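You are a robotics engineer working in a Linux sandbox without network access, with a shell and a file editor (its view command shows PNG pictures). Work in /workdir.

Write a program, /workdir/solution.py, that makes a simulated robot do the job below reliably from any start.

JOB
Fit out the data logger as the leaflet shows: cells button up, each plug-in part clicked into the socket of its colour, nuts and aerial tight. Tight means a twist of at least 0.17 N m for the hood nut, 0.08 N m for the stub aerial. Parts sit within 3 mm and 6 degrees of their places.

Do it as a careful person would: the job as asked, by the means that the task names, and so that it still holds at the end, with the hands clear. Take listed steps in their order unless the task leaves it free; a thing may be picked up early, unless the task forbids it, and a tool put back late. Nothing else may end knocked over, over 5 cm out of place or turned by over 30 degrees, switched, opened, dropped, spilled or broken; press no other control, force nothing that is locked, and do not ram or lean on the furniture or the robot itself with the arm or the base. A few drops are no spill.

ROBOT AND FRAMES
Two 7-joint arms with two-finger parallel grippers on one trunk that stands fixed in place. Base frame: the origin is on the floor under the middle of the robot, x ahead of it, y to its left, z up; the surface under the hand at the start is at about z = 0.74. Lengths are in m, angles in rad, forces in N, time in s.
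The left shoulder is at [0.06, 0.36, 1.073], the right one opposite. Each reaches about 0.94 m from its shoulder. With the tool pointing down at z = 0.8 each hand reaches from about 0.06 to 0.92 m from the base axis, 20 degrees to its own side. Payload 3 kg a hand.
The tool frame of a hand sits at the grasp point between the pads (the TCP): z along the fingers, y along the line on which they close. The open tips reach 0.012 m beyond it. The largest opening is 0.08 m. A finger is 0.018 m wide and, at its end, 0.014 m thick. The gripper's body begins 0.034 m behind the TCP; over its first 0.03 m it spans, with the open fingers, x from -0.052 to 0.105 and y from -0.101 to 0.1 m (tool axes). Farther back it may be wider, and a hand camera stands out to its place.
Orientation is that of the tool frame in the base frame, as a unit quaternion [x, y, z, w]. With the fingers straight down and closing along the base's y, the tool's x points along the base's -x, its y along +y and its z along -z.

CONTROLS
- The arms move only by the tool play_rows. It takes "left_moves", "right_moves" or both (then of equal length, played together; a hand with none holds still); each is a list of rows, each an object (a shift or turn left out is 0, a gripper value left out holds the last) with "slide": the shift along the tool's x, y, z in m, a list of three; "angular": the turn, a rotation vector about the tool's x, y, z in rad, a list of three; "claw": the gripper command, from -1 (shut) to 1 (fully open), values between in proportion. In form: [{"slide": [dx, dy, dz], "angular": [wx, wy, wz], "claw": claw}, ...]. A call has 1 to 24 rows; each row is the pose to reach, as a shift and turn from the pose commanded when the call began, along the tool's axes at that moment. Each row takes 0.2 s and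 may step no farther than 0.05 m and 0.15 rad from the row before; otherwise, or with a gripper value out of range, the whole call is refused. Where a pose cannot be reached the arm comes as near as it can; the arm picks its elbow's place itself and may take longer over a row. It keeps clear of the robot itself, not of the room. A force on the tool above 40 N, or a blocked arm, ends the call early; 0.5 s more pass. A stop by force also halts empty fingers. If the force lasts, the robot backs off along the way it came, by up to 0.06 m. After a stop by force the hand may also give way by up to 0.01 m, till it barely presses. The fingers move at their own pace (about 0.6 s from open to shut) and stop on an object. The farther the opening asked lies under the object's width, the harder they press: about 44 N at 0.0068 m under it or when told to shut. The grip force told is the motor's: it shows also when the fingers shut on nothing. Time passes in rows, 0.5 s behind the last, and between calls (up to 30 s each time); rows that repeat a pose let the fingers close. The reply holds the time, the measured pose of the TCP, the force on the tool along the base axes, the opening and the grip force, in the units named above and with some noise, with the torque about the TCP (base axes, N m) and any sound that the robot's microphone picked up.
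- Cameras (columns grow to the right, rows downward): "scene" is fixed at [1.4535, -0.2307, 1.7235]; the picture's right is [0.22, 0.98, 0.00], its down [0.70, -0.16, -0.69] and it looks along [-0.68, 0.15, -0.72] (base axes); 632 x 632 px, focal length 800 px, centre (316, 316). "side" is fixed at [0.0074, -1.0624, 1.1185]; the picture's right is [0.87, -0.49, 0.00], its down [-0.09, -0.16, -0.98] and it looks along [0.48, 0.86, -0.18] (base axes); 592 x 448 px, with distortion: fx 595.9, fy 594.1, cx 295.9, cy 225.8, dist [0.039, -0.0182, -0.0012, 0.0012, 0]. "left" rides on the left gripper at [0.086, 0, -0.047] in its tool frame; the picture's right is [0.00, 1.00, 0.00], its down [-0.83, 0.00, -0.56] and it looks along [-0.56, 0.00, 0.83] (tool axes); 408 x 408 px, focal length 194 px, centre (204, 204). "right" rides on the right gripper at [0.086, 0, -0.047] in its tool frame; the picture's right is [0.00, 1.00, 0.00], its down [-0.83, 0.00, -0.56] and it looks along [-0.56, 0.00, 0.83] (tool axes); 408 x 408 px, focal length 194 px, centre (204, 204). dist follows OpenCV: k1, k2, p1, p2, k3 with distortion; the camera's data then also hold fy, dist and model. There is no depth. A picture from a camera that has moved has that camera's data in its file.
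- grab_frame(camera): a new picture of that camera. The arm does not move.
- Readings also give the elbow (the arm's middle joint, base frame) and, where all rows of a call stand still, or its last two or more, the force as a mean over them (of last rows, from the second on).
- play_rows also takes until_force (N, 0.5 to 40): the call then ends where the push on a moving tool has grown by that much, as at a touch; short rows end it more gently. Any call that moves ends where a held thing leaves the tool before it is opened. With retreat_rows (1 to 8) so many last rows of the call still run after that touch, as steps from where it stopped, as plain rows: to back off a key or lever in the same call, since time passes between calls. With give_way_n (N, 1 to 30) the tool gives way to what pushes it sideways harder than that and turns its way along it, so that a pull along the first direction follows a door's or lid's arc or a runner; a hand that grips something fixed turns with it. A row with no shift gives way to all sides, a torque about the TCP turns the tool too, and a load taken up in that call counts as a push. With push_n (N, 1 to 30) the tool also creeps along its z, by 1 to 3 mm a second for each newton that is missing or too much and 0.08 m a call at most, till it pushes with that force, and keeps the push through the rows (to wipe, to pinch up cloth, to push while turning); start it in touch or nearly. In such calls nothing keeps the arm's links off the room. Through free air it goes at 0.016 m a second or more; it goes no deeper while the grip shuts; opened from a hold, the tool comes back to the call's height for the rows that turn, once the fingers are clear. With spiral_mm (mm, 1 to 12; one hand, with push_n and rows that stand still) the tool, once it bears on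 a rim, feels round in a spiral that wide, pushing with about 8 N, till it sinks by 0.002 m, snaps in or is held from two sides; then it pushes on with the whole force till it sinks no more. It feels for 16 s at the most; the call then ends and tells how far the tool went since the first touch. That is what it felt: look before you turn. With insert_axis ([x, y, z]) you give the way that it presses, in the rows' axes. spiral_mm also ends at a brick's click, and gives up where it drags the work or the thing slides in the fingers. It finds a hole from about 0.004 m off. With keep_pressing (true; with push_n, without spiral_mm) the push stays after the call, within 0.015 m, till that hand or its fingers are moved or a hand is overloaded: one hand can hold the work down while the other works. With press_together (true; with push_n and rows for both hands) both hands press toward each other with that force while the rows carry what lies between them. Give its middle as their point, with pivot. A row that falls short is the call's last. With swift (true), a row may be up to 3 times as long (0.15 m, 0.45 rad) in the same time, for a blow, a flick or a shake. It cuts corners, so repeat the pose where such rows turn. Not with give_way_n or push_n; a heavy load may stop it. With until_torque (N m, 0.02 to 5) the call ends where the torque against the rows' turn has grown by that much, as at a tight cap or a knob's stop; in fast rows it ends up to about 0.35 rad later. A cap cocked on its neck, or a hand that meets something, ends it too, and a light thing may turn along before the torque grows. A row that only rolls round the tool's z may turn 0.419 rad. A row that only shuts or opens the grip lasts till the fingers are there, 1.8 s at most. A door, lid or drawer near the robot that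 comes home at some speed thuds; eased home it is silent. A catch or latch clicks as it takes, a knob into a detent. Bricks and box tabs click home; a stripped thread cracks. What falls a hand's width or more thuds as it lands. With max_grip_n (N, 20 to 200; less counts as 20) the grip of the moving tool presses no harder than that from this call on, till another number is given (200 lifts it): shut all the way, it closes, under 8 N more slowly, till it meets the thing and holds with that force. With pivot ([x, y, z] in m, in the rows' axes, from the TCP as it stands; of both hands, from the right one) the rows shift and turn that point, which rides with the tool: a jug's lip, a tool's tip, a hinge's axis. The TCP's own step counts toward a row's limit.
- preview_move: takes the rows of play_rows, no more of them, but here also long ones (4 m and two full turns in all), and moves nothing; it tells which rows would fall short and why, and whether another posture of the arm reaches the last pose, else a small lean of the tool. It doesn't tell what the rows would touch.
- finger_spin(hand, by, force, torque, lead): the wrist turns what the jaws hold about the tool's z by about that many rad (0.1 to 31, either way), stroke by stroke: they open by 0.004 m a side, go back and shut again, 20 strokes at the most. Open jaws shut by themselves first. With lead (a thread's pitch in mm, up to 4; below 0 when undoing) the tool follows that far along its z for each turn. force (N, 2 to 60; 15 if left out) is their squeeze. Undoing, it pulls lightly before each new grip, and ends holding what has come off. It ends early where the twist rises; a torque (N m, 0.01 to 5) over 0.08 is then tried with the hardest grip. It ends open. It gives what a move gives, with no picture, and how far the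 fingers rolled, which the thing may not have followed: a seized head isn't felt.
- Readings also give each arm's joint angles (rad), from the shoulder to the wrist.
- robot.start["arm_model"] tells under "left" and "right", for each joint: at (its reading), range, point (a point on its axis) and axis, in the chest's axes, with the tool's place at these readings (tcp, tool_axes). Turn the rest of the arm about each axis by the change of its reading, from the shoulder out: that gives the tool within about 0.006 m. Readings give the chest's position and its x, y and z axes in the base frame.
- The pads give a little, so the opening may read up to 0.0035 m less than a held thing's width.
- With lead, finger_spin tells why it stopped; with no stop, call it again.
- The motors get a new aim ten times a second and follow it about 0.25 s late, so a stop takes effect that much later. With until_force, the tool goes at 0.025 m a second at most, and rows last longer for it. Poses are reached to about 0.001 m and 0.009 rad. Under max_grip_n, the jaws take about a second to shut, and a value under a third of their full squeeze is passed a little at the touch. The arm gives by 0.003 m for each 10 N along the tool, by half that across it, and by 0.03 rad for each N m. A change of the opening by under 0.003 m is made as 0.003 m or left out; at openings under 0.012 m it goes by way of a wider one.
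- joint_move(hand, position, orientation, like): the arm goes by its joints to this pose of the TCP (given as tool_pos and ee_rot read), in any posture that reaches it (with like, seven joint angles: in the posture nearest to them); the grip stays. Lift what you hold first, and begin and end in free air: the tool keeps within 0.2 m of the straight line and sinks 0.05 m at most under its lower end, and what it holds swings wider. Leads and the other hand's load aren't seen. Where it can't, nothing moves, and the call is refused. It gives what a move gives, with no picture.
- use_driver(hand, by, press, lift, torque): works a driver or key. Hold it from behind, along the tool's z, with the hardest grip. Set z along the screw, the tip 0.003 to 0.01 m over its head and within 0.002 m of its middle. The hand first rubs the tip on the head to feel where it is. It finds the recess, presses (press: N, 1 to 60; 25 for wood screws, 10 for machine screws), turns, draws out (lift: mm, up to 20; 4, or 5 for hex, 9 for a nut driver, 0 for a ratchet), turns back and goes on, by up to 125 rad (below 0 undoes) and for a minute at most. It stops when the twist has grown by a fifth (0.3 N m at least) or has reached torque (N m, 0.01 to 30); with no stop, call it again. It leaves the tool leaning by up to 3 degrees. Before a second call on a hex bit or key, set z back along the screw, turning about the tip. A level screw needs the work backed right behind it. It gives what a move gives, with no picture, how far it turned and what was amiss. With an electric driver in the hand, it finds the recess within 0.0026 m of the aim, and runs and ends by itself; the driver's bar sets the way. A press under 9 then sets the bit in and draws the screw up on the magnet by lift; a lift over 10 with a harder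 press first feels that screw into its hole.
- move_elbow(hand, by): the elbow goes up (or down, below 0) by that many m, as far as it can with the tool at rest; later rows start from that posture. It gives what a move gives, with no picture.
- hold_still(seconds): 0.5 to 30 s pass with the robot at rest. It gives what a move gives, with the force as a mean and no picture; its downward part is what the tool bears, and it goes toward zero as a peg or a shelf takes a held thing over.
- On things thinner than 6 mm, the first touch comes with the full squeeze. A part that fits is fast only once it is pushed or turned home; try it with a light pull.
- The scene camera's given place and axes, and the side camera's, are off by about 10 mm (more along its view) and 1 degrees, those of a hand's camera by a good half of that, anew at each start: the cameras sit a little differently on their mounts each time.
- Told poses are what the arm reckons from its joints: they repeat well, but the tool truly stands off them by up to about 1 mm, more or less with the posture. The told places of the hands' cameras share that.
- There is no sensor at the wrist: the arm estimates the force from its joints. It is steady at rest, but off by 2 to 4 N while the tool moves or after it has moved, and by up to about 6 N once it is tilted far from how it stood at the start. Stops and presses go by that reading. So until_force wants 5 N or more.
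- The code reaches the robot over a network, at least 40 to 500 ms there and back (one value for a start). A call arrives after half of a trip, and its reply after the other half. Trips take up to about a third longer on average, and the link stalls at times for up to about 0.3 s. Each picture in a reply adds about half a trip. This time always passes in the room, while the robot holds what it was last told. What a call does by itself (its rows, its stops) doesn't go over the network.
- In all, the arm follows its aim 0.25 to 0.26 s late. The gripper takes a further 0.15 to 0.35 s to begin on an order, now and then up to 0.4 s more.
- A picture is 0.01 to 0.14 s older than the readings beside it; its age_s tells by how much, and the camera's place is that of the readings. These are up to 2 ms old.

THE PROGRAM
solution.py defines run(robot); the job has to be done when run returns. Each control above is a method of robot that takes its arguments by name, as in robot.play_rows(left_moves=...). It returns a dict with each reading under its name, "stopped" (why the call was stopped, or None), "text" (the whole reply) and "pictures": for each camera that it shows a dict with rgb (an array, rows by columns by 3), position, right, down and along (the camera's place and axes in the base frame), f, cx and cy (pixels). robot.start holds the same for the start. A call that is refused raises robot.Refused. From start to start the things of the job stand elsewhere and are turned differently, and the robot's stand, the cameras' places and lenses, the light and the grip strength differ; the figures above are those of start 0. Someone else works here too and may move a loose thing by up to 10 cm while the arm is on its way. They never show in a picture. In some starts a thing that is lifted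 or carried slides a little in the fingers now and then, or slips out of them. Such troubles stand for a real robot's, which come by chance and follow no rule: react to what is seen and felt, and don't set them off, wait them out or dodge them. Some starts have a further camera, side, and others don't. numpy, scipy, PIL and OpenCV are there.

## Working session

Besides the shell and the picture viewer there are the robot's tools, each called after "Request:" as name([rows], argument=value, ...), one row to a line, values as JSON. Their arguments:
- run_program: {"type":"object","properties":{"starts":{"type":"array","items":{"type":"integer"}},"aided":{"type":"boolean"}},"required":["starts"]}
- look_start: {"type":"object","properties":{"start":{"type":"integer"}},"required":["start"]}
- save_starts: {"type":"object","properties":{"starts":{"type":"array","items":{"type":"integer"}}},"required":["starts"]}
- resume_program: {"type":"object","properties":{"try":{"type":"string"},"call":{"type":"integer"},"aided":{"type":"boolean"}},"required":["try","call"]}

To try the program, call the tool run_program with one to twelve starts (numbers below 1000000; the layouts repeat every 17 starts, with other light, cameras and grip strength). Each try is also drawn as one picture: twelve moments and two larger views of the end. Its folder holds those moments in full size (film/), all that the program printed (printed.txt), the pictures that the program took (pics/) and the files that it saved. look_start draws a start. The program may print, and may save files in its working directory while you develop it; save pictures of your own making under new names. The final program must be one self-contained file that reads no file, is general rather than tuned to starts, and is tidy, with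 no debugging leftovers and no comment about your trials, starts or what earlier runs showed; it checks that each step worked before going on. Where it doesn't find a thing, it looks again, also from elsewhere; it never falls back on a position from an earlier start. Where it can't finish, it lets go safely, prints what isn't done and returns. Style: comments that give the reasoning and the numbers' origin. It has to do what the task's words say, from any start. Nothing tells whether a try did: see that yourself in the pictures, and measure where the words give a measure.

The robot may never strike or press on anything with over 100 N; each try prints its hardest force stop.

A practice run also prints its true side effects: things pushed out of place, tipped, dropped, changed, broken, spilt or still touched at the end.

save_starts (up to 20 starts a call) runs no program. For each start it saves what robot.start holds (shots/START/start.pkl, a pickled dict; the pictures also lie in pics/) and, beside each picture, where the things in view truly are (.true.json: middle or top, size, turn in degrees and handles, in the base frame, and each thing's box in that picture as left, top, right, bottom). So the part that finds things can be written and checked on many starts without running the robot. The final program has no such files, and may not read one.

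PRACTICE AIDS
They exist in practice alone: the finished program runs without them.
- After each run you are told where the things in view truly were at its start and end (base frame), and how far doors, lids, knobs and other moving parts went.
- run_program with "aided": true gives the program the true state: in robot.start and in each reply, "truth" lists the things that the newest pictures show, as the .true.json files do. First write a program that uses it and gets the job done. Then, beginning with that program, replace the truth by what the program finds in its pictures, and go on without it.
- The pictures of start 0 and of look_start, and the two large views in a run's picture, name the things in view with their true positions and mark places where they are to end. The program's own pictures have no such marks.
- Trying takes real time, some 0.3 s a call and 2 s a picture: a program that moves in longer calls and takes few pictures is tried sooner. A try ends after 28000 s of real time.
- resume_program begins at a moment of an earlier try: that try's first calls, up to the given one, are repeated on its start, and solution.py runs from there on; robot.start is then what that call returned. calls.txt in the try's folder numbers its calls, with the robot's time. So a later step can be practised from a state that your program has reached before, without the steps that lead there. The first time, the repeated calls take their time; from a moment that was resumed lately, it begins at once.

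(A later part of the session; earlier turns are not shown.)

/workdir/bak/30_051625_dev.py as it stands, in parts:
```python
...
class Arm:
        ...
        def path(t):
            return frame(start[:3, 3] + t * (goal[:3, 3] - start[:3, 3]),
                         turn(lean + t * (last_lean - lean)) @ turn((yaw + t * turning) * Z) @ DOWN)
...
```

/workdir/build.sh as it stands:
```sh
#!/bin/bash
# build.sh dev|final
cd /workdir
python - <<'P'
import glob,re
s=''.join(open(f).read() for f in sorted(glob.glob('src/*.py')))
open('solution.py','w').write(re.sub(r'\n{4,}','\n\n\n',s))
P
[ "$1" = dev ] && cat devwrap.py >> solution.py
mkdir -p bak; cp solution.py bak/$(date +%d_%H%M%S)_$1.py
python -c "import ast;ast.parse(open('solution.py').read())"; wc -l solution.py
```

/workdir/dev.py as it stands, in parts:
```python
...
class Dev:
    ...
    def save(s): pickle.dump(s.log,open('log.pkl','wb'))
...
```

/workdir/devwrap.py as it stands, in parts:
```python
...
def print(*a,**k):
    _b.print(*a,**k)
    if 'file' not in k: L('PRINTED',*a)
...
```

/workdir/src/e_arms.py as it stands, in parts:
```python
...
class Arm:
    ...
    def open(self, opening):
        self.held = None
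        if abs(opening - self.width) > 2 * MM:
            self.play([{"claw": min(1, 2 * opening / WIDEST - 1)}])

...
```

```bash
cd /workdir; ./build.sh final; rm -rf bak/src_run030; cp -r src bak/src_run030; cp solution.py bak/final_run030.py; md5sum solution.py; grep -n -i -E "open\(|pickle|truth|import |\bstart[s]? [0-9]|trial|debug|print\(|earlier run|practice" solution.py; cat src/a_maths.py; sed -n 60,180p src/d_vision.py; cat src/f_calib.py
```

```text
2322 solution.py
233885f8dcb9af6ccb49357e8d28e53f  solution.py
15:import itertools
16:from contextlib import suppress
17:from functools import cached_property, lru_cache, partial
19:import cv2
20:import numpy as np
21:from scipy.spatial.transform import Rotation
820:    def open(self, opening):
826:        self.open(self.width + 10 * MM)
1712:            arm.open(opening)
1962:                print(f"{self.todo[0].name}: {trouble}")
1980:                print(f"While clearing the hands: {trouble}")
2096:            arm.open(grasp.opening)
2103:            arm.open(grasp.opening)
2146:            giver.open(giver.width + 18 * MM)
2319:        print(f"Giving up, as {trouble}. Not done: {', '.join(step.name for step in job.todo)}.")
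"""Fits out the data logger as its leaflet shows.

All that the robot knows of the table comes from its two hand cameras, which it first calibrates on
the logger's base. Every part has a small model of coloured solids that is matched to the pictures,
and the same models keep the hands clear of everything else.

Each step takes a close look at its part and picks it up. A part that doesn't stand upright is passed
from one hand to the other to right it, and one that is hemmed in is first moved to a free place. The
part is measured in the fingers, felt into its seat, and pushed or turned home. A click, the twist or
another look confirms the step. After any trouble the robot puts down what it holds and looks again.

Poses are 4 x 4 matrices in the base frame, in metres.
"""

import itertools
from contextlib import suppress
from functools import cached_property, lru_cache, partial

import cv2
import numpy as np
from scipy.spatial.transform import Rotation

MM = 0.001
DEG = np.pi / 180
X, Y, Z = np.eye(3)


# ---------------------------------------------------------------- rigid motions

def unit(v):
    return v / (np.linalg.norm(v, axis=-1, keepdims=True) + 1e-12)


def turn(vector):
    """Rotation matrix of a rotation vector."""
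    return cv2.Rodrigues(np.asarray(vector, float))[0]


def turn_of(matrix):
    """Rotation vector of a rotation matrix."""
    return Rotation.from_matrix(matrix[:3, :3]).as_rotvec()


def frame(place=(0, 0, 0), axes=None):
    pose = np.eye(4)
    pose[:3, 3] = place
    if axes is not None:
        pose[:3, :3] = axes
    return pose


def shift(x=0.0, y=0.0, z=0.0):
    return frame((x, y, z))


def spin(vector):
    return frame(axes=turn(vector))


def inverse(pose):
    return frame(-pose[:3, :3].T @ pose[:3, 3], pose[:3, :3].T)


def carry(pose, points):
    return np.asarray(points) @ pose[:3, :3].T + pose[:3, 3]


def nudged(pose, step):
    """The pose shifted by step[:3] and turned about its own origin by step[3:], in base axes."""
    return frame(pose[:3, 3] + step[:3], turn(step[3:]) @ pose[:3, :3])


def difference(goal, pose):
    """The step that nudges pose onto goal."""
    return np.r_[goal[:3, 3] - pose[:3, 3], turn_of(goal[:3, :3] @ pose[:3, :3].T)]


def distance(a, b):
    return np.linalg.norm(a[:3, 3] - b[:3, 3])


def angle_between(a, b):
    return np.arccos(np.clip(unit(a) @ unit(b), -1, 1))


def swing(a, b):
    """The least rotation that takes direction a to direction b."""
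    return turn(unit(np.cross(a, b)) * angle_between(a, b))


def heading(v):
    return np.arctan2(v[1], v[0])


def wrapped(angle):
    return (angle + np.pi) % (2 * np.pi) - np.pi


# Fingers down, closing along the base's y, the hand camera on the robot's side.
DOWN = np.diag([-1.0, 1.0, -1.0])


def hand_pose(place, yaw=0.0, pitch=0.0):
    """A downward hand; positive pitch turns its camera toward looking straight down."""
    return frame(place, turn(yaw * Z) @ turn(pitch * Y) @ DOWN)


        return self.tool @ self.arm.mount

    @property
    def eye(self):
        return self.camera[:3, 3]

    def pixels(self, local):
        """Where points given in the camera's frame show."""
        return local[..., :2] / np.maximum(local[..., 2:], 5 * MM) * self.f + self.centre

    def project(self, points):
        return self.pixels(carry(inverse(self.camera), points))

    def within(self, pixels, border=4):
        return np.all((pixels > border) & (pixels < self.size - 1 - border), -1)

    def outline(self, corners):
        """The pixel outline of a convex piece, cut off where it reaches behind the camera."""
        local = carry(inverse(self.camera), corners) - 10 * MM * Z
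        ahead, behind = local[local[:, 2] > 0], local[local[:, 2] <= 0, None]
        cuts = ahead + (behind - ahead) * ahead[:, 2:] / (ahead[:, 2:] - behind[..., 2:])
        pixels = self.pixels(np.vstack([ahead, cuts.reshape(-1, 3)]) + 10 * MM * Z)
        return cv2.convexHull(np.round(pixels).astype(np.int32)) if len(ahead) else -np.ones((3, 2), np.int32)

    def nearest_edges(self, points, tangents, reach):
        """Looks across each projected edge point for the edge in the picture.

        Gives the direction looked along, how many pixels off the edge lies and how sure it is.
        """
        pixels = self.project(points)
        along = unit(self.project(points + 0.1 * MM * tangents) - pixels)
        across = along[:, ::-1] * (-1, 1)
        steps = np.arange(-reach - 1, reach + 1.01, 0.5)
        line = pixels[:, None] + steps[:, None] * across[:, None]
        profile = sum(sample(self.rgb, line + k * along[:, None]) for k in (-1, 0, 1)) / 3
        slope = np.linalg.norm(profile[:, 2:] - profile[:, :-2], axis=2)
        # The same contrast makes a smaller step in a dark place.
        strength = slope[:, 1:-1] / (0.04 * profile[:, 2:-2].mean(2) + 4)
        peak = (slope[:, 1:-1] >= slope[:, 2:]) & (slope[:, 1:-1] > slope[:, :-2])
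        merit = peak * strength / (strength + 2) * np.exp(-(steps[2:-2] / reach) ** 2)
        rows, best = np.arange(len(points)), merit.argmax(1)
        before, top, after = (slope[rows, best + k] for k in range(3))
        fine = np.clip(0.25 * (before - after) / np.minimum(before - 2 * top + after, -1e-6), -1, 1)
        strength = strength[rows, best] * peak[rows, best]
        return across, steps[best + 2] + fine, strength ** 2 / (strength ** 2 + 1)


def edge_equations(thing, view, reach, screens):
    """For each visible edge point: its place, its pixel shift per metre, its offset and weight."""
    shape, eye = thing.shape, view.eye
    seen, outline = shape.visible_edges(carry(inverse(thing.pose), eye))
    points = carry(thing.pose, shape.points[seen])
    keep = view.within(view.project(points))
    for screen in screens:
        if screen is not thing:
            keep &= ~screen.hides(points, eye)
    seen, outline, points = seen[keep], outline[keep], points[keep]
    if not len(seen):
        return points, points, np.zeros(0), np.zeros(0)
    tangents = shape.tangents[seen] @ thing.pose[:3, :3].T
    across, offsets, sure = view.nearest_edges(points, tangents, reach)
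    local = carry(inverse(view.camera), points)
    rates = np.c_[across, -np.sum(across * local[:, :2], 1) / local[:, 2]] * view.f / local[:, 2:]
    # Neighbouring points share their errors: a stretch of about six pixels counts once.
    stretch = shape.lengths[seen] * np.linalg.norm(np.cross(tangents, unit(points - eye)), axis=1)
    weights = sure * np.where(outline, 1, 0.5) * np.minimum(stretch * view.f / local[:, 2] / 6, 1)
    return points, rates @ view.camera[:3, :3].T, offsets, weights


def robust_step(rows, offsets, weights, prior, drift, reach):
    """Least squares that discounts stray edges; prior and drift hold the unknowns near their start."""
    step = np.zeros(len(drift))
    for _ in range(6):
        trust = weights / (1 + ((offsets - rows @ step) / (0.3 * reach)) ** 2) / 0.5 ** 2
        step = np.linalg.solve(rows.T @ (rows * trust[:, None]) + prior,
                               rows.T @ (offsets * trust) - prior @ drift)
    return step


def leeway(shifts, turns, axes=np.eye(3)):
    """Information matrix of a pose that may be off by so many mm and degrees along these axes."""
    sigmas = np.r_[np.broadcast_to(shifts, 3) * MM, np.broadcast_to(turns, 3) * DEG]
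    both = np.kron(np.eye(2), axes)
    return both @ np.diag(sigmas ** -2.0) @ both.T


def fit_edges(thing, views, prior, screens=(), reaches=(3, 2, 1.5), anchor=None):
    """Moves the thing until its edges lie on those in the pictures."""
    anchor = thing.pose if anchor is None else anchor
    for reach in reaches:
        found = [edge_equations(thing, view, reach, [view.hand, *screens]) for view in views]
        points, rates, offsets, weights = map(np.concatenate, zip(*found))
        rows = np.c_[rates, np.cross(points - thing.pose[:3, 3], rates)]
        step = robust_step(rows, offsets, weights, prior, difference(thing.pose, anchor), reach)
        thing.pose = nudged(thing.pose, step)


def fit_mount(arm, base, views):
    """Fits the camera's place on the hand, and the base's pose, to the base and the pads.

    Gives how many pixels the edges are typically off afterwards.
    """
    prior = np.zeros((12, 12))
    prior[:6, :6], prior[6:, 6:] = leeway(20, (0.05, 0.05, 5)), leeway(10, 1.5)
    anchor = base.pose
    for reach in (6, 5, 4, 3, 2, 2, 1.5, 1.5):
        found = []
        for view, on_hand in itertools.product(views, (False, True)):
            thing = view.hand if on_hand else base
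            points, rates, offsets, weights = edge_equations(thing, view, reach, [view.hand])
            of_base = np.c_[rates, np.cross(points - base.pose[:3, 3], rates)] * (not on_hand)
            of_mount = -np.c_[rates, np.cross(points - view.eye, rates)]
            found.append((np.c_[of_base, of_mount @ np.kron(np.eye(2), view.tool[:3, :3])],
                          offsets, weights))
        drift = np.r_[difference(base.pose, anchor), difference(arm.mount, arm.told_mount)]
        rows, offsets, weights = map(np.concatenate, zip(*found))
        step = robust_step(rows, offsets, weights, prior, drift, reach)
        base.pose, arm.mount = nudged(base.pose, step[:6]), nudged(arm.mount, step[6:])
    return np.average(abs(offsets), weights=weights)


# ---------------------------------------------------------------- finding the kit

BASE_MATCH = 0.35   # the base matches its drawing by 0.4 to 0.7, other things by 0.25 at most
PAINT = dict(mat=(60, 75, 95), white=(150, 150, 145), black=(35, 35, 35), orange=(150, 80, 30),
             silver=(130, 130, 130))   # roughly how the base's materials show, in RGB


def relief(rgb):
    """Local contrast in brightness and in blueness, which the light hardly changes."""
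    logs = np.log(rgb + 8)
    both = np.dstack([logs.mean(2), 1.5 * (logs[..., 2] - logs[..., 0])])
    return np.tanh(2 * (both - cv2.GaussianBlur(both, (0, 0), 7)))


def rough_kit(view):
    """Slides a drawing of the base over the picture, redrawn as from above; gives (match, pose)."""
    step, reach = 3 * MM, 160
    level = TABLE_Z + MAT_THICKNESS
    origin = np.array([0.65, 0.0]) - reach * step
    grid = np.dstack(np.meshgrid(*[np.arange(2 * reach)] * 2)) * step + origin
    pixels = view.project(np.dstack([grid, np.full(grid.shape[:2], level + 16 * MM)]))
    plan = sample(view.rgb, pixels)
    plan = relief(plan) * view.within(pixels, 0)[..., None]
    best = (-1, None)
    for yaw in np.arange(-30, 31, 3) * DEG:
        drawing = np.full((121, 81, 3), PAINT["mat"], np.float32)
        for solid in BASE.solids:
            corners = carry(spin(yaw * Z), solid.upper)[:, :2] / step + (40, 60)
            cv2.fillConvexPoly(drawing, np.round(corners * 8).astype(np.int32),
                               PAINT[solid.colour], shift=3)
        match = cv2.matchTemplate(plan, relief(cv2.GaussianBlur(drawing, (0, 0), 1)), cv2.TM_CCOEFF_NORMED)
        _, top, _, corner = cv2.minMaxLoc(match)
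        if top > best[0]:
            best = top, frame((*origin + step * np.add(corner, (40, 60)), level), turn(yaw * Z))
    return best


def rough_mount(arm, views):
    """Shifts the camera on the hand until the dark pads lie where they show in all the views."""
    grey = cv2.GaussianBlur(np.mean([np.log(v.rgb.mean(2) + 8) for v in views], 0), (0, 0), 1)
    view, pads = views[0], views[0].hand.shape
    seen, outline = pads.visible_edges(arm.mount[:3, 3])
    seen = seen[outline]
    outward = unit(pads.one[seen] + pads.other[seen]) * 0.8 * MM
    best = arm.mount
    for span, count in ((14 * MM, 15), (2 * MM, 9)):
        shifts = np.array(list(itertools.product(np.linspace(-span, span, count), repeat=3)))
        inside, outside = (
            sample(grey, view.pixels((points - best[:3, 3] - shifts[:, None]) @ best[:3, :3]))
            for points in (pads.points[seen] - outward, pads.points[seen] + outward))
        best = shift(*shifts[np.tanh(2 * (outside - inside)).sum(1).argmax()]) @ best
    arm.mount = best
```

Request:
run_program(starts=[140,141,142,143,144,145,146,147], aided=false)

```text
start 140: the program ran to its end; ended at 1745 s after 887 calls; force stops 0; side effects: none; picture: runs/030_start140/film.png
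truly, at the start (base frame, m): lithium cell middle [0.785, -0.135, 0.775], turned -104.0 degrees; lithium cell middle [0.632, -0.074, 0.775], turned 67.0 degrees; lithium cell middle [0.765, -0.185, 0.775], turned -90.0 degrees; lithium cell middle [0.802, -0.261, 0.775], turned -87.0 degrees; desiccant canister middle [0.679, -0.196, 0.768], turned -114.0 degrees; circuit board middle [0.757, 0.09, 0.768], turned -90.0 degrees; logger hood middle [0.705, 0.398, 0.796], turned -2.0 degrees; terminal plug middle [0.504, -0.22, 0.756], turned -12.0 degrees; terminal plug middle [0.558, -0.129, 0.756], turned 100.0 degrees; terminal plug middle [0.59, -0.12, 0.763], turned -90.0 degrees; terminal plug middle [0.468, -0.114, 0.746], turned -48.0 degrees; blade fuse middle [0.543, -0.089, 0.756], turned -179.0 degrees; memory module middle [0.568, -0.294, 0.746], turned 143.0 degrees; radio module middle [0.697, -0.151, 0.756], turned -63.0 degrees; hood nut middle [0.692, -0.102, 0.76], turned -137.0 degrees; hood nut middle [0.72, -0.227, 0.76], turned -179.0 degrees
truly, at the end (base frame, m): lithium cell middle [0.645, 0.089, 0.784], turned -78.0 degrees; lithium cell middle [0.646, 0.17, 0.784], turned 78.0 degrees; lithium cell middle [0.645, 0.129, 0.784], turned -65.0 degrees; lithium cell middle [0.645, 0.049, 0.784], turned -52.0 degrees; desiccant canister middle [0.645, 0.01, 0.776], turned -62.0 degrees; circuit board middle [0.578, 0.09, 0.776], turned -90.0 degrees; logger hood middle [0.61, 0.09, 0.805], turned -90.0 degrees; terminal plug middle [0.572, 0.162, 0.786], turned 90.0 degrees; terminal plug middle [0.572, 0.139, 0.786], turned 90.0 degrees; terminal plug middle [0.572, 0.115, 0.786], turned -89.0 degrees; terminal plug middle [0.572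, 0.093, 0.786], turned 90.0 degrees; blade fuse middle [0.572, 0.071, 0.785], turned 90.0 degrees; memory module middle [0.572, 0.048, 0.79], turned 90.0 degrees; radio module middle [0.572, 0.02, 0.792], turned 90.0 degrees; hood nut middle [0.609, -0.021, 0.834], turned 128.0 degrees; hood nut middle [0.609, 0.201, 0.834], turned -149.0 degrees

start 141: the program ran to its end; ended at 2052 s after 917 calls; force stops 0; side effects: none; picture: runs/030_start141/film.png
truly, at the start (base frame, m): lithium cell middle [0.783, -0.039, 0.775], turned -149.0 degrees; lithium cell middle [0.765, -0.13, 0.775], turned -90.0 degrees; lithium cell middle [0.855, -0.188, 0.765], turned 63.0 degrees; lithium cell middle [0.747, -0.206, 0.775], turned 76.0 degrees; desiccant canister middle [0.705, -0.24, 0.768], turned -90.0 degrees; circuit board middle [0.757, 0.09, 0.768], turned -90.0 degrees; logger hood middle [0.661, 0.358, 0.797], turned -6.0 degrees; terminal plug middle [0.647, -0.285, 0.746], turned -78.0 degrees; terminal plug middle [0.507, -0.182, 0.756], turned -139.0 degrees; terminal plug middle [0.579, -0.181, 0.756], turned 85.0 degrees; terminal plug middle [0.466, -0.112, 0.746], turned -7.0 degrees; blade fuse middle [0.563, -0.101, 0.756], turned -45.0 degrees; memory module middle [0.389, -0.252, 0.746], turned 168.0 degrees; radio module middle [0.711, -0.101, 0.756], turned 106.0 degrees; hood nut middle [0.64, -0.206, 0.76], turned 148.0 degrees; hood nut middle [0.643, -0.118, 0.76], turned 0.0 degrees
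truly, at the end (base frame, m): lithium cell middle [0.646, 0.089, 0.784], turned -118.0 degrees; lithium cell middle [0.645, 0.169, 0.784], turned -39.0 degrees; lithium cell middle [0.646, 0.05, 0.784], turned -83.0 degrees; lithium cell middle [0.646, 0.129, 0.784], turned 107.0 degrees; desiccant canister middle [0.646, 0.009, 0.776], turned -95.0 degrees; circuit board middle [0.577, 0.089, 0.776], turned -90.0 degrees; logger hood middle [0.609, 0.09, 0.805], turned -90.0 degrees; terminal plug middle [0.571, 0.16, 0.786], turned 89.0 degrees; terminal plug middle [0.571, 0.138, 0.786], turned 90.0 degrees; terminal plug middle [0.571, 0.115, 0.786], turned 90.0 degrees; terminal plug middle [0.571, 0.092, 0.786], turned 90.0 degrees; blade fuse middle [0.571, 0.07, 0.784], turned 89.0 degrees; memory module middle [0.571, 0.046, 0.789], turned 89.0 degrees; radio module middle [0.571, 0.019, 0.792], turned 90.0 degrees; hood nut middle [0.609, 0.2, 0.834], turned 140.0 degrees; hood nut middle [0.609, -0.022, 0.834], turned 0.0 degrees

start 142: the program ran to its end; ended at 1730 s after 875 calls; force stops 0; side effects: none; picture: runs/030_start142/film.png
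truly, at the start (base frame, m): lithium cell middle [0.838, -0.153, 0.775], turned -40.0 degrees; lithium cell middle [0.815, -0.23, 0.775], turned -90.0 degrees; lithium cell middle [0.889, -0.272, 0.765], turned -61.0 degrees; lithium cell middle [0.778, -0.384, 0.765], turned -12.0 degrees; desiccant canister middle [0.778, -0.229, 0.768], turned 5.0 degrees; circuit board middle [0.807, -0.01, 0.768], turned -90.0 degrees; logger hood middle [0.695, 0.255, 0.797], turned 0.0 degrees; terminal plug middle [0.651, -0.351, 0.756], turned -55.0 degrees; terminal plug middle [0.536, -0.229, 0.756], turned 46.0 degrees; terminal plug middle [0.635, -0.177, 0.756], turned -141.0 degrees; terminal plug middle [0.54, -0.196, 0.756], turned 158.0 degrees; blade fuse middle [0.518, -0.276, 0.751], turned -107.0 degrees; memory module middle [0.452, -0.403, 0.746], turned -125.0 degrees; radio module middle [0.732, -0.2, 0.756], turned 96.0 degrees; hood nut middle [0.688, -0.202, 0.76], turned -36.0 degrees; hood nut middle [0.7, -0.324, 0.76], turned 101.0 degrees
truly, at the end (base frame, m): lithium cell middle [0.696, -0.01, 0.784], turned 131.0 degrees; lithium cell middle [0.695, 0.03, 0.784], turned -53.0 degrees; lithium cell middle [0.695, -0.049, 0.784], turned 128.0 degrees; lithium cell middle [0.695, 0.07, 0.784], turned 64.0 degrees; desiccant canister middle [0.695, -0.09, 0.776], turned 27.0 degrees; circuit board middle [0.627, -0.009, 0.776], turned -90.0 degrees; logger hood middle [0.66, -0.01, 0.805], turned -90.0 degrees; terminal plug middle [0.621, 0.063, 0.786], turned 90.0 degrees; terminal plug middle [0.621, 0.04, 0.786], turned 90.0 degrees; terminal plug middle [0.621, 0.017, 0.786], turned 90.0 degrees; terminal plug middle [0.621, -0.006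, 0.786], turned 90.0 degrees; blade fuse middle [0.621, -0.028, 0.785], turned 89.0 degrees; memory module middle [0.621, -0.051, 0.79], turned 91.0 degrees; radio module middle [0.621, -0.08, 0.791], turned 90.0 degrees; hood nut middle [0.659, -0.121, 0.834], turned -75.0 degrees; hood nut middle [0.659, 0.101, 0.834], turned 121.0 degrees

start 143: the program ran to its end; ended at 2017 s after 940 calls; force stops 0; side effects: none; picture: runs/030_start143/film.png
truly, at the start (base frame, m): lithium cell middle [0.775, -0.21, 0.775], turned 92.0 degrees; lithium cell middle [0.766, -0.261, 0.775], turned -76.0 degrees; lithium cell middle [0.755, -0.321, 0.775], turned -6.0 degrees; lithium cell middle [0.67, -0.458, 0.753], turned 3.0 degrees; desiccant canister middle [0.723, -0.453, 0.75], turned -178.0 degrees; circuit board middle [0.757, -0.06, 0.768], turned -90.0 degrees; logger hood middle [0.645, 0.205, 0.797], turned 0.0 degrees; terminal plug middle [0.554, -0.382, 0.756], turned -67.0 degrees; terminal plug middle [0.524, -0.24, 0.756], turned 12.0 degrees; terminal plug middle [0.552, -0.272, 0.756], turned 167.0 degrees; terminal plug middle [0.571, -0.309, 0.756], turned 158.0 degrees; blade fuse middle [0.589, -0.229, 0.756], turned -82.0 degrees; memory module middle [0.461, -0.426, 0.746], turned 136.0 degrees; radio module middle [0.652, -0.352, 0.756], turned -78.0 degrees; hood nut middle [0.707, -0.264, 0.76], turned -143.0 degrees; hood nut middle [0.663, -0.259, 0.76], turned 159.0 degrees
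truly, at the end (base frame, m): lithium cell middle [0.646, -0.061, 0.784], turned 118.0 degrees; lithium cell middle [0.646, 0.019, 0.784], turned -15.0 degrees; lithium cell middle [0.646, -0.021, 0.784], turned 23.0 degrees; lithium cell middle [0.645, -0.101, 0.784], turned 15.0 degrees; desiccant canister middle [0.645, -0.14, 0.776], turned -180.0 degrees; circuit board middle [0.577, -0.06, 0.776], turned -90.0 degrees; logger hood middle [0.609, -0.061, 0.805], turned -90.0 degrees; terminal plug middle [0.572, 0.013, 0.786], turned 90.0 degrees; terminal plug middle [0.571, -0.011, 0.786], turned 90.0 degrees; terminal plug middle [0.571, -0.034, 0.786], turned 90.0 degrees; terminal plug middle [0.571, -0.057, 0.786], turned 90.0 degrees; blade fuse middle [0.571, -0.079, 0.784], turned 90.0 degrees; memory module middle [0.571, -0.102, 0.79], turned 91.0 degrees; radio module middle [0.571, -0.129, 0.791], turned 90.0 degrees; hood nut middle [0.61, 0.051, 0.834], turned -96.0 degrees; hood nut middle [0.61, -0.171, 0.834], turned 97.0 degrees

start 144: the program ran to its end; ended at 1720 s after 811 calls; force stops 0; side effects: none; picture: runs/030_start144/film.png
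truly, at the start (base frame, m): lithium cell middle [0.793, -0.181, 0.775], turned -109.0 degrees; lithium cell middle [0.765, -0.23, 0.775], turned -90.0 degrees; lithium cell middle [0.82, -0.262, 0.765], turned -32.0 degrees; lithium cell middle [0.808, -0.406, 0.753], turned -173.0 degrees; desiccant canister middle [0.633, -0.325, 0.768], turned 120.0 degrees; circuit board middle [0.757, -0.01, 0.768], turned -90.0 degrees; logger hood middle [0.645, 0.255, 0.797], turned 0.0 degrees; terminal plug middle [0.442, -0.308, 0.746], turned 21.0 degrees; terminal plug middle [0.388, -0.201, 0.746], turned 150.0 degrees; terminal plug middle [0.59, -0.22, 0.763], turned -90.0 degrees; terminal plug middle [0.5, -0.293, 0.756], turned 19.0 degrees; blade fuse middle [0.547, -0.177, 0.756], turned 47.0 degrees; memory module middle [0.615, -0.421, 0.746], turned -10.0 degrees; radio module middle [0.648, -0.207, 0.756], turned 7.0 degrees; hood nut middle [0.644, -0.244, 0.76], turned 45.0 degrees; hood nut middle [0.705, -0.24, 0.76], turned -90.0 degrees
truly, at the end (base frame, m): lithium cell middle [0.647, 0.029, 0.784], turned -79.0 degrees; lithium cell middle [0.647, 0.069, 0.784], turned -36.0 degrees; lithium cell middle [0.646, -0.011, 0.784], turned 18.0 degrees; lithium cell middle [0.646, -0.051, 0.784], turned -75.0 degrees; desiccant canister middle [0.646, -0.091, 0.776], turned 159.0 degrees; circuit board middle [0.579, -0.011, 0.776], turned -90.0 degrees; logger hood middle [0.611, -0.01, 0.805], turned -90.0 degrees; terminal plug middle [0.573, 0.061, 0.786], turned 90.0 degrees; terminal plug middle [0.573, 0.039, 0.786], turned 89.0 degrees; terminal plug middle [0.573, 0.015, 0.786], turned -90.0 degrees; terminal plug middle [0.573, -0.007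, 0.786], turned 90.0 degrees; blade fuse middle [0.573, -0.03, 0.785], turned 90.0 degrees; memory module middle [0.572, -0.053, 0.789], turned 89.0 degrees; radio module middle [0.572, -0.081, 0.791], turned 90.0 degrees; hood nut middle [0.611, -0.122, 0.834], turned 2.0 degrees; hood nut middle [0.611, 0.1, 0.834], turned -94.0 degrees

start 145: the program ran to its end; ended at 1719 s after 851 calls; force stops 0; side effects: none; picture: runs/030_start145/film.png
truly, at the start (base frame, m): lithium cell middle [0.765, -0.125, 0.775], turned -90.0 degrees; lithium cell middle [0.765, -0.18, 0.775], turned -90.0 degrees; lithium cell middle [0.82, -0.237, 0.765], turned -91.0 degrees; lithium cell middle [0.777, -0.316, 0.775], turned 152.0 degrees; desiccant canister middle [0.727, -0.344, 0.75], turned 176.0 degrees; circuit board middle [0.757, 0.04, 0.768], turned -90.0 degrees; logger hood middle [0.639, 0.365, 0.797], turned -179.0 degrees; terminal plug middle [0.604, -0.385, 0.746], turned -100.0 degrees; terminal plug middle [0.567, -0.135, 0.756], turned 26.0 degrees; terminal plug middle [0.5, -0.147, 0.756], turned -132.0 degrees; terminal plug middle [0.408, -0.218, 0.746], turned 19.0 degrees; blade fuse middle [0.489, -0.218, 0.756], turned 89.0 degrees; memory module middle [0.511, -0.341, 0.749], turned 156.0 degrees; radio module middle [0.669, -0.148, 0.756], turned 67.0 degrees; hood nut middle [0.667, -0.211, 0.76], turned -96.0 degrees; hood nut middle [0.737, -0.229, 0.76], turned -71.0 degrees
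truly, at the end (base frame, m): lithium cell middle [0.645, 0.078, 0.784], turned -76.0 degrees; lithium cell middle [0.646, 0.119, 0.784], turned -42.0 degrees; lithium cell middle [0.645, -0.001, 0.784], turned -68.0 degrees; lithium cell middle [0.645, 0.039, 0.784], turned 178.0 degrees; desiccant canister middle [0.645, -0.04, 0.776], turned -120.0 degrees; circuit board middle [0.577, 0.04, 0.776], turned -90.0 degrees; logger hood middle [0.609, 0.04, 0.807], turned 90.0 degrees; terminal plug middle [0.571, 0.112, 0.786], turned 90.0 degrees; terminal plug middle [0.571, 0.089, 0.786], turned 89.0 degrees; terminal plug middle [0.571, 0.066, 0.786], turned 89.0 degrees; terminal plug middle [0.571, 0.043, 0.786], turned 90.0 degrees; blade fuse middle [0.571, 0.021, 0.785], turned 90.0 degrees; memory module middle [0.571, -0.002, 0.789], turned -90.0 degrees; radio module middle [0.571, -0.031, 0.791], turned 90.0 degrees; hood nut middle [0.609, -0.072, 0.838], turned 0.0 degrees; hood nut middle [0.609, 0.15, 0.834], turned 92.0 degrees
nut 2: the nut is not home yet

start 146: the program ran to its end; ended at 2055 s after 1016 calls; force stops 0; side effects: none; picture: runs/030_start146/film.png
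truly, at the start (base frame, m): lithium cell middle [0.801, -0.049, 0.775], turned -1.0 degrees; lithium cell middle [0.736, -0.069, 0.775], turned -79.0 degrees; lithium cell middle [0.874, -0.165, 0.765], turned -134.0 degrees; lithium cell middle [0.844, -0.312, 0.753], turned -8.0 degrees; desiccant canister middle [0.773, -0.245, 0.768], turned 86.0 degrees; circuit board middle [0.807, 0.09, 0.768], turned -90.0 degrees; logger hood middle [0.685, 0.322, 0.797], turned 175.0 degrees; terminal plug middle [0.518, -0.279, 0.746], turned 45.0 degrees; terminal plug middle [0.54, -0.165, 0.756], turned -91.0 degrees; terminal plug middle [0.64, -0.12, 0.763], turned -90.0 degrees; terminal plug middle [0.615, -0.117, 0.756], turned -81.0 degrees; blade fuse middle [0.558, -0.088, 0.756], turned 0.0 degrees; memory module middle [0.611, -0.281, 0.746], turned -72.0 degrees; radio module middle [0.681, -0.119, 0.756], turned -35.0 degrees; hood nut middle [0.714, -0.265, 0.76], turned 167.0 degrees; hood nut middle [0.732, -0.181, 0.76], turned 30.0 degrees
truly, at the end (base frame, m): lithium cell middle [0.695, 0.091, 0.784], turned 168.0 degrees; lithium cell middle [0.695, 0.131, 0.784], turned -131.0 degrees; lithium cell middle [0.695, 0.051, 0.784], turned 49.0 degrees; lithium cell middle [0.695, 0.17, 0.784], turned 87.0 degrees; desiccant canister middle [0.696, 0.009, 0.776], turned 109.0 degrees; circuit board middle [0.628, 0.089, 0.776], turned -90.0 degrees; logger hood middle [0.66, 0.091, 0.805], turned 90.0 degrees; terminal plug middle [0.622, 0.162, 0.786], turned 90.0 degrees; terminal plug middle [0.622, 0.139, 0.786], turned 90.0 degrees; terminal plug middle [0.622, 0.115, 0.786], turned -90.0 degrees; terminal plug middle [0.622, 0.093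, 0.786], turned 90.0 degrees; blade fuse middle [0.622, 0.07, 0.784], turned 91.0 degrees; memory module middle [0.622, 0.047, 0.79], turned 90.0 degrees; radio module middle [0.622, 0.02, 0.791], turned 90.0 degrees; hood nut middle [0.659, 0.201, 0.834], turned 116.0 degrees; hood nut middle [0.659, -0.021, 0.834], turned 28.0 degrees
cell 1: the cell has left the fingers

start 147: the program ran to its end; ended at 2107 s after 1052 calls; force stops 0; side effects: none; picture: runs/030_start147/film.png
truly, at the start (base frame, m): lithium cell middle [0.761, -0.039, 0.775], turned 65.0 degrees; lithium cell middle [0.765, -0.13, 0.775], turned -90.0 degrees; lithium cell middle [0.846, -0.175, 0.765], turned -135.0 degrees; lithium cell middle [0.802, -0.284, 0.765], turned 70.0 degrees; desiccant canister middle [0.719, -0.144, 0.768], turned -74.0 degrees; circuit board middle [0.757, 0.09, 0.768], turned -90.0 degrees; logger hood middle [0.674, 0.389, 0.797], turned -3.0 degrees; terminal plug middle [0.401, -0.222, 0.746], turned 64.0 degrees; terminal plug middle [0.561, -0.137, 0.756], turned -173.0 degrees; terminal plug middle [0.544, -0.096, 0.756], turned -103.0 degrees; terminal plug middle [0.507, -0.11, 0.756], turned -173.0 degrees; blade fuse middle [0.51, -0.076, 0.756], turned 70.0 degrees; memory module middle [0.567, -0.266, 0.756], turned -64.0 degrees; radio module middle [0.628, -0.277, 0.753], turned -115.0 degrees; hood nut middle [0.705, -0.085, 0.76], turned -90.0 degrees; hood nut middle [0.667, -0.098, 0.76], turned 80.0 degrees
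truly, at the end (base frame, m): lithium cell middle [0.645, 0.13, 0.784], turned 76.0 degrees; lithium cell middle [0.646, 0.17, 0.784], turned -38.0 degrees; lithium cell middle [0.645, 0.091, 0.784], turned 77.0 degrees; lithium cell middle [0.646, 0.051, 0.784], turned -60.0 degrees; desiccant canister middle [0.645, 0.01, 0.776], turned -52.0 degrees; circuit board middle [0.577, 0.089, 0.776], turned -90.0 degrees; logger hood middle [0.61, 0.091, 0.805], turned -90.0 degrees; terminal plug middle [0.571, 0.161, 0.786], turned 90.0 degrees; terminal plug middle [0.571, 0.139, 0.786], turned 90.0 degrees; terminal plug middle [0.571, 0.115, 0.786], turned 89.0 degrees; terminal plug middle [0.571, 0.092, 0.786], turned 90.0 degrees; blade fuse middle [0.571, 0.07, 0.784], turned 90.0 degrees; memory module middle [0.571, 0.047, 0.789], turned 90.0 degrees; radio module middle [0.571, 0.02, 0.792], turned 89.0 degrees; hood nut middle [0.609, 0.201, 0.834], turned 57.0 degrees; hood nut middle [0.609, -0.021, 0.834], turned -18.0 degrees
cell 1: the cell has left the fingers
```

```bash
cd /workdir; md5sum solution.py; cat runs/030_start145/printed.txt; ls runs/030_start145/ runs/030_start145/film; ls runs/030_start145/pics/*.png | sed 's/.*\///' | sort -n | tail -32 | tr '\n' ' '; tail -150 runs/030_start145/calls.txt | awk '{printf "%s:%s:%s ", $1,$2,$4}'; cat t40.py
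```

```text
233885f8dcb9af6ccb49357e8d28e53f  solution.py
nut 2: the nut is not home yet
runs/030_start145/:
calls.txt
film
film.png
pics
printed.txt
solution.py

runs/030_start145/film:
00_0s.png
01_37s.png
02_116s.png
03_165s.png
04_264s.png
05_364s.png
06_561s.png
07_771s.png
08_951s.png
09_1114s.png
10_1468s.png
11_1719s.png
739_left.png 746_left.png 750_left.png 754_left.png 757_left.png 761_right.png 766_right.png 769_right.png 773_right.png 782_right.png 796_right.png 800_right.png 803_right.png 806_right.png 810_right.png 819_right.png 829_right.png 833_right.png 836_right.png 839_right.png 850_right.png 854_right.png 858_right.png 861_right.png 864_right.png 867_right.png 870_right.png 874_right.png 886_right.png 888_left.png 899_left.png 910_left.png 699:1183.9:joint_move 700:1187.5:joint_move 701:1188.7:hold_still 702:1188.9:grab_frame 703:1190.2:play_rows 704:1192.1:joint_move 705:1193.2:play_rows 706:1194.4:hold_still 707:1194.6:grab_frame 708:1196.4:joint_move 709:1197.6:hold_still 710:1197.8:grab_frame 711:1201.0:play_rows 712:1203.4:joint_move 713:1204.6:hold_still 714:1204.8:grab_frame 715:1206.5:play_rows 716:1208.1:play_rows 717:1209.4:play_rows 718:1211.1:play_rows 719:1212.3:play_rows 720:1214.9:joint_move 721:1217.3:play_rows 722:1218.5:hold_still 723:1218.7:grab_frame 724:1220.2:play_rows 725:1222.2:play_rows 726:1225.0:play_rows 727:1287.6:finger_spin 728:1293.1:play_rows 729:1364.3:finger_spin 730:1366.8:play_rows 731:1379.0:finger_spin 732:1380.1:play_rows 733:1381.8:play_rows 734:1383.0:hold_still 735:1383.2:grab_frame 736:1385.8:play_rows 737:1388.7:joint_move 738:1389.9:hold_still 739:1390.1:grab_frame 740:1392.6:joint_move 741:1393.8:hold_still 742:1394.0:grab_frame 743:1396.4:joint_move 744:1397.6:hold_still 745:1397.8:grab_frame 746:1400.3:play_rows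 747:1401.9:joint_move 748:1403.1:hold_still 749:1403.3:grab_frame 750:1404.9:play_rows 751:1406.5:play_rows 752:1408.0:play_rows 753:1409.7:play_rows 754:1411.0:play_rows 755:1412.4:joint_move 756:1413.6:play_rows 757:1414.8:hold_still 758:1415.0:grab_frame 759:1416.5:play_rows 760:1418.7:play_rows 761:1467.8:finger_spin 762:1471.8:play_rows 763:1484.7:finger_spin 764:1486.0:play_rows 765:1487.0:play_rows 766:1488.2:hold_still 767:1488.4:grab_frame 768:1490.0:play_rows 769:1491.8:joint_move 770:1493.0:hold_still 771:1493.2:grab_frame 772:1494.9:joint_move 773:1496.1:hold_still 774:1496.3:grab_frame 775:1498.8:joint_move 776:1500.0:hold_still 777:1500.2:grab_frame 778:1503.7:joint_move 779:1505.4:play_rows 780:1508.3:joint_move 781:1510.2:play_rows 782:1522.3:finger_spin 783:1524.4:play_rows 784:1536.8:finger_spin 785:1538.1:play_rows 786:1539.0:play_rows 787:1540.3:hold_still 788:1540.5:grab_frame 789:1542.2:play_rows 790:1543.8:joint_move 791:1545.0:hold_still 792:1545.3:grab_frame 793:1546.7:joint_move 794:1547.9:hold_still 795:1548.1:grab_frame 796:1550.2:joint_move 797:1551.4:hold_still 798:1551.6:grab_frame 799:1554.2:joint_move 800:1555.4:hold_still 801:1555.6:grab_frame 802:1557.2:joint_move 803:1558.4:hold_still 804:1558.6:grab_frame 805:1560.4:joint_move 806:1561.6:hold_still 807:1561.8:grab_frame 808:1564.3:play_rows 809:1566.7:joint_move 810:1567.9:hold_still 811:1568.1:grab_frame 812:1569.7:play_rows 813:1571.3:play_rows 814:1572.4:play_rows 815:1574.1:play_rows 816:1575.4:play_rows 817:1579.3:joint_move 818:1581.0:play_rows 819:1583.0:play_rows 820:1586.7:joint_move 821:1588.2:play_rows 822:1589.4:hold_still 823:1589.6:grab_frame 824:1591.0:hold_still 825:1591.2:grab_frame 826:1593.0:play_rows 827:1594.6:play_rows 828:1595.9:play_rows 829:1597.2:play_rows 830:1598.7:play_rows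 831:1600.2:play_rows 832:1602.1:play_rows 833:1605.2:joint_move 834:1609.2:joint_move 835:1610.4:hold_still 836:1610.6:grab_frame 837:1612.0:play_rows 838:1614.0:play_rows 839:1624.9:play_rows 840:1694.1:finger_spin 841:1697.7:play_rows 842:1709.8:finger_spin 843:1711.2:play_rows 844:1712.1:play_rows 845:1713.3:hold_still 846:1713.5:grab_frame 847:1715.7:play_rows 848:1718.5:joint_move # crops of a place in the pictures of a final-build run: t40.py RUN_startN "(x,y,z)" radius [max eye distance]
from lib import *
import json
p='runs/'+sys.argv[1]; P=np.array(eval(sys.argv[2]))/1000; R=float(sys.argv[3]); D=float(sys.argv[4]) if len(sys.argv)>4 else 0.19
lo,hi=(int(a) for a in sys.argv[5:7]) if len(sys.argv)>6 else (0,10**5)
ims=[];tags=[]
for f in sorted(glob.glob(p+'/pics/*_[lr]*.json'),key=lambda f:int(f.split('/')[-1].split('_')[0])):
    d=json.load(open(f)); n=f.split('/')[-1][:-5]
    if not lo<=int(n.split('_')[0])<=hi: continue
    l=carry(inverse(told_pose(d)),P)
    if l[2]<0.03 or np.linalg.norm(l)>D: continue
    c=l[:2]/l[2]*d['f']+(d['cx'],d['cy'])
    if abs(c-204).max()>190: continue
    r=int(R*d['f']/l[2]); im=cv2.imread(f[:-5]+'.png')
    ims.append(cv2.resize(cv2.getRectSubPix(im,(2*r,2*r),tuple(c)),(300,300),interpolation=cv2.INTER_CUBIC)[::-1,::-1]); tags.append(n)
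print(tags); ims,tags=ims[-24:],tags[-24:]
tile(ims,6,260,tags=tags)
```

View /workdir/runs/030_start145/film.png

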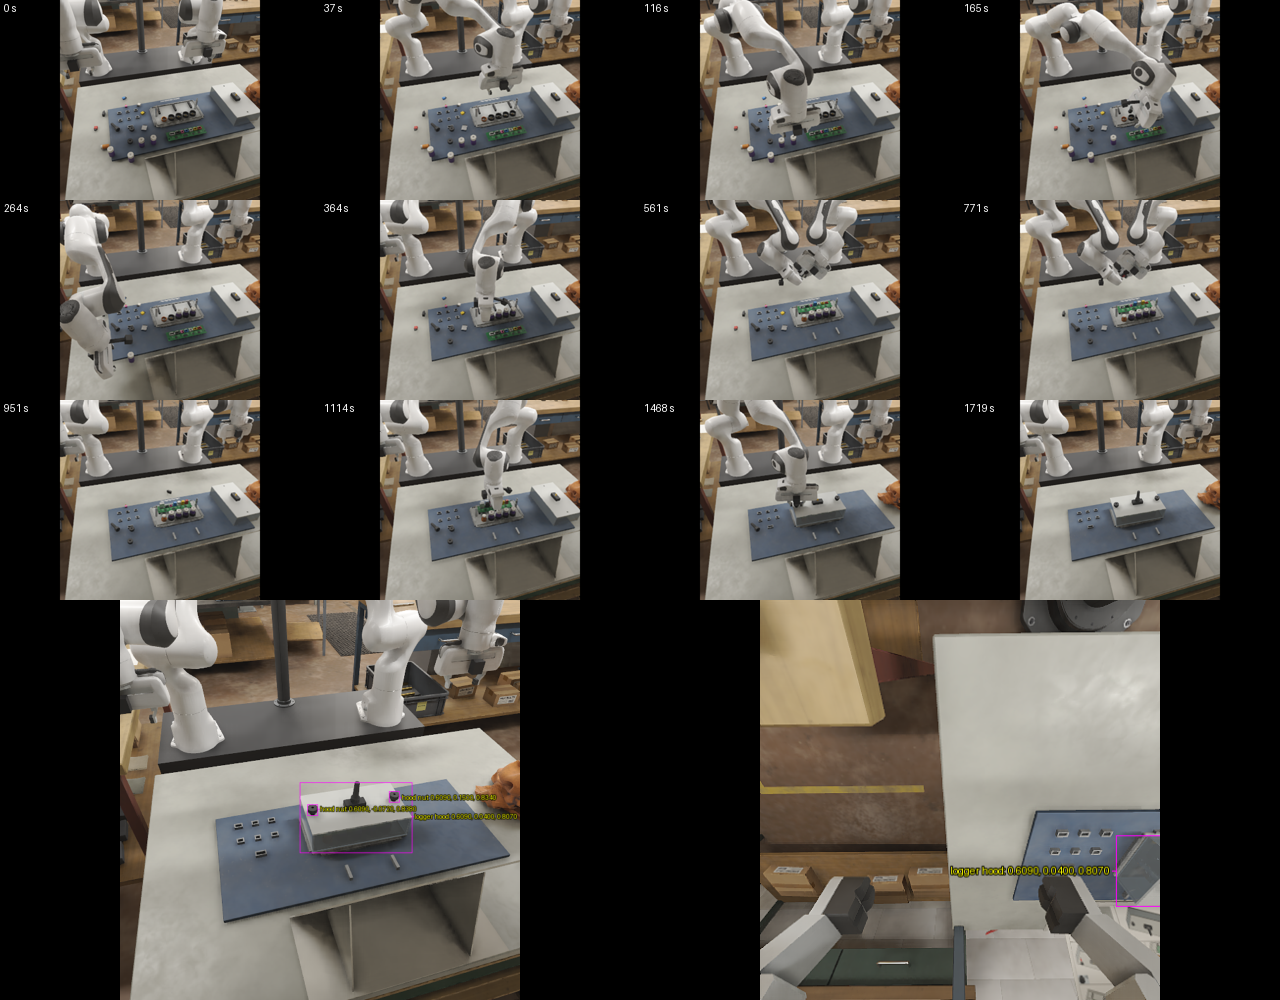

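```bash
cd /workdir; sed -n 660,712p runs/030_start145/calls.txt | awk '{printf "%s:%s:%s ", $1,$2,$4}'; echo; ls runs/030_start145/pics/*.png | sed 's/.*\///' | sort -n | tail -44 | head -16| tr '\n' ' '; python - <<'P'
from PIL import Image
import glob,os
fs=sorted(glob.glob('/workdir/runs/030_start145/pics/*.png'),key=lambda f:int(os.path.basename(f).split('_')[0]))
fs=[f for f in fs if 722<=int(os.path.basename(f).split('_')[0])<=760]
print(fs)
ims=[Image.open(f).convert('RGB').resize((612,612),Image.BICUBIC).rotate(180) for f in fs[-6:]]
W=Image.new('RGB',(612*3,612*2))
for i,m in enumerate(ims): W.paste(m,((i%3)*612,(i//3)*612))
W.save('/workdir/v/a.png')
P
grep -h -E "jiggle|track hood|inserted" runs/028_start*/log.txt runs/020_start*/log.txt runs/019_start*/log.txt | grep -E -A1 "jiggle" | cut -c1-120 | grep -v "^--" | head -90
```

```text
660:1125.9:joint_move 661:1127.1:hold_still 662:1127.3:grab_frame 663:1129.3:joint_move 664:1130.6:hold_still 665:1130.8:grab_frame 666:1132.5:joint_move 667:1133.7:hold_still 668:1133.9:grab_frame 669:1136.7:play_rows 670:1138.9:joint_move 671:1140.1:hold_still 672:1140.3:grab_frame 673:1141.9:play_rows 674:1143.5:play_rows 675:1144.8:play_rows 676:1146.5:play_rows 677:1148.1:play_rows 678:1150.5:joint_move 679:1153.9:play_rows 680:1155.1:hold_still 681:1155.3:grab_frame 682:1156.9:play_rows 683:1158.8:play_rows 684:1163.4:play_rows 685:1164.7:play_rows 686:1165.6:play_rows 687:1166.8:hold_still 688:1167.0:grab_frame 689:1169.1:play_rows 690:1170.7:joint_move 691:1171.9:hold_still 692:1172.1:grab_frame 693:1174.7:joint_move 694:1175.9:hold_still 695:1176.1:grab_frame 696:1177.6:joint_move 697:1178.8:hold_still 698:1179.0:grab_frame 699:1183.9:joint_move 700:1187.5:joint_move 701:1188.7:hold_still 702:1188.9:grab_frame 703:1190.2:play_rows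 704:1192.1:joint_move 705:1193.2:play_rows 706:1194.4:hold_still 707:1194.6:grab_frame 708:1196.4:joint_move 709:1197.6:hold_still 710:1197.8:grab_frame 711:1201.0:play_rows 712:1203.4:joint_move 
655_left.png 671_right.png 674_right.png 678_right.png 682_right.png 694_right.png 696_left.png 709_left.png 720_left.png 723_left.png 726_left.png 730_left.png 739_left.png 746_left.png 750_left.png 754_left.png ['/workdir/runs/030_start145/pics/723_left.png', '/workdir/runs/030_start145/pics/726_left.png', '/workdir/runs/030_start145/pics/730_left.png', '/workdir/runs/030_start145/pics/739_left.png', '/workdir/runs/030_start145/pics/746_left.png', '/workdir/runs/030_start145/pics/750_left.png', '/workdir/runs/030_start145/pics/754_left.png', '/workdir/runs/030_start145/pics/757_left.png']
[1160.9 c770 p143]   jiggle moved [-0.2 -0.4 -4.9]
[1160.9 c770 p143]   inserted True [-0.1 -0.5  0.3]
[1444.7 c971 p187]   jiggle moved [-0.1  0.9 -8.1]
[1450.0 c972 p187]   jiggle moved [ 0.3  0.  -0.1]
[1455.4 c973 p187]   jiggle moved [-0.1  0.  -0.1]
[1455.4 c973 p187]   inserted True [ 0.3 -0.5  2.6]
[1520.8 c1021 p199]   jiggle moved [-0.4 -0.6 -4.3]
[1520.8 c1021 p199]   inserted True [-0.3 -1.  -1.2]
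[1457.8 c920 p176]   jiggle moved [  0.1  -0.9 -12.1]
[1457.8 c920 p176]   inserted True [ 0.4 -0.7  0.3]
[1459.9 c889 p162]   jiggle moved [-0.4  0.3 -4. ]
[1459.9 c889 p162]   inserted True [ 0.1  0.7 -0.5]
[1247.8 c693 p127]   jiggle moved [-0.5 -0.4 -4.3]
[1247.8 c693 p127]   inserted True [-0.  -1.3  0. ]
[1316.4 c708 p130]   jiggle moved [ 0.6 -0.4 -4.6]
[1316.4 c708 p130]   inserted True [ 0.4 -1.1  0.2]
[2011.3 c1251 p265]   jiggle moved [  0.5   0.  -12.1]
[2011.3 c1251 p265]   inserted True [ 0.3 -0.8 -0.6]
```

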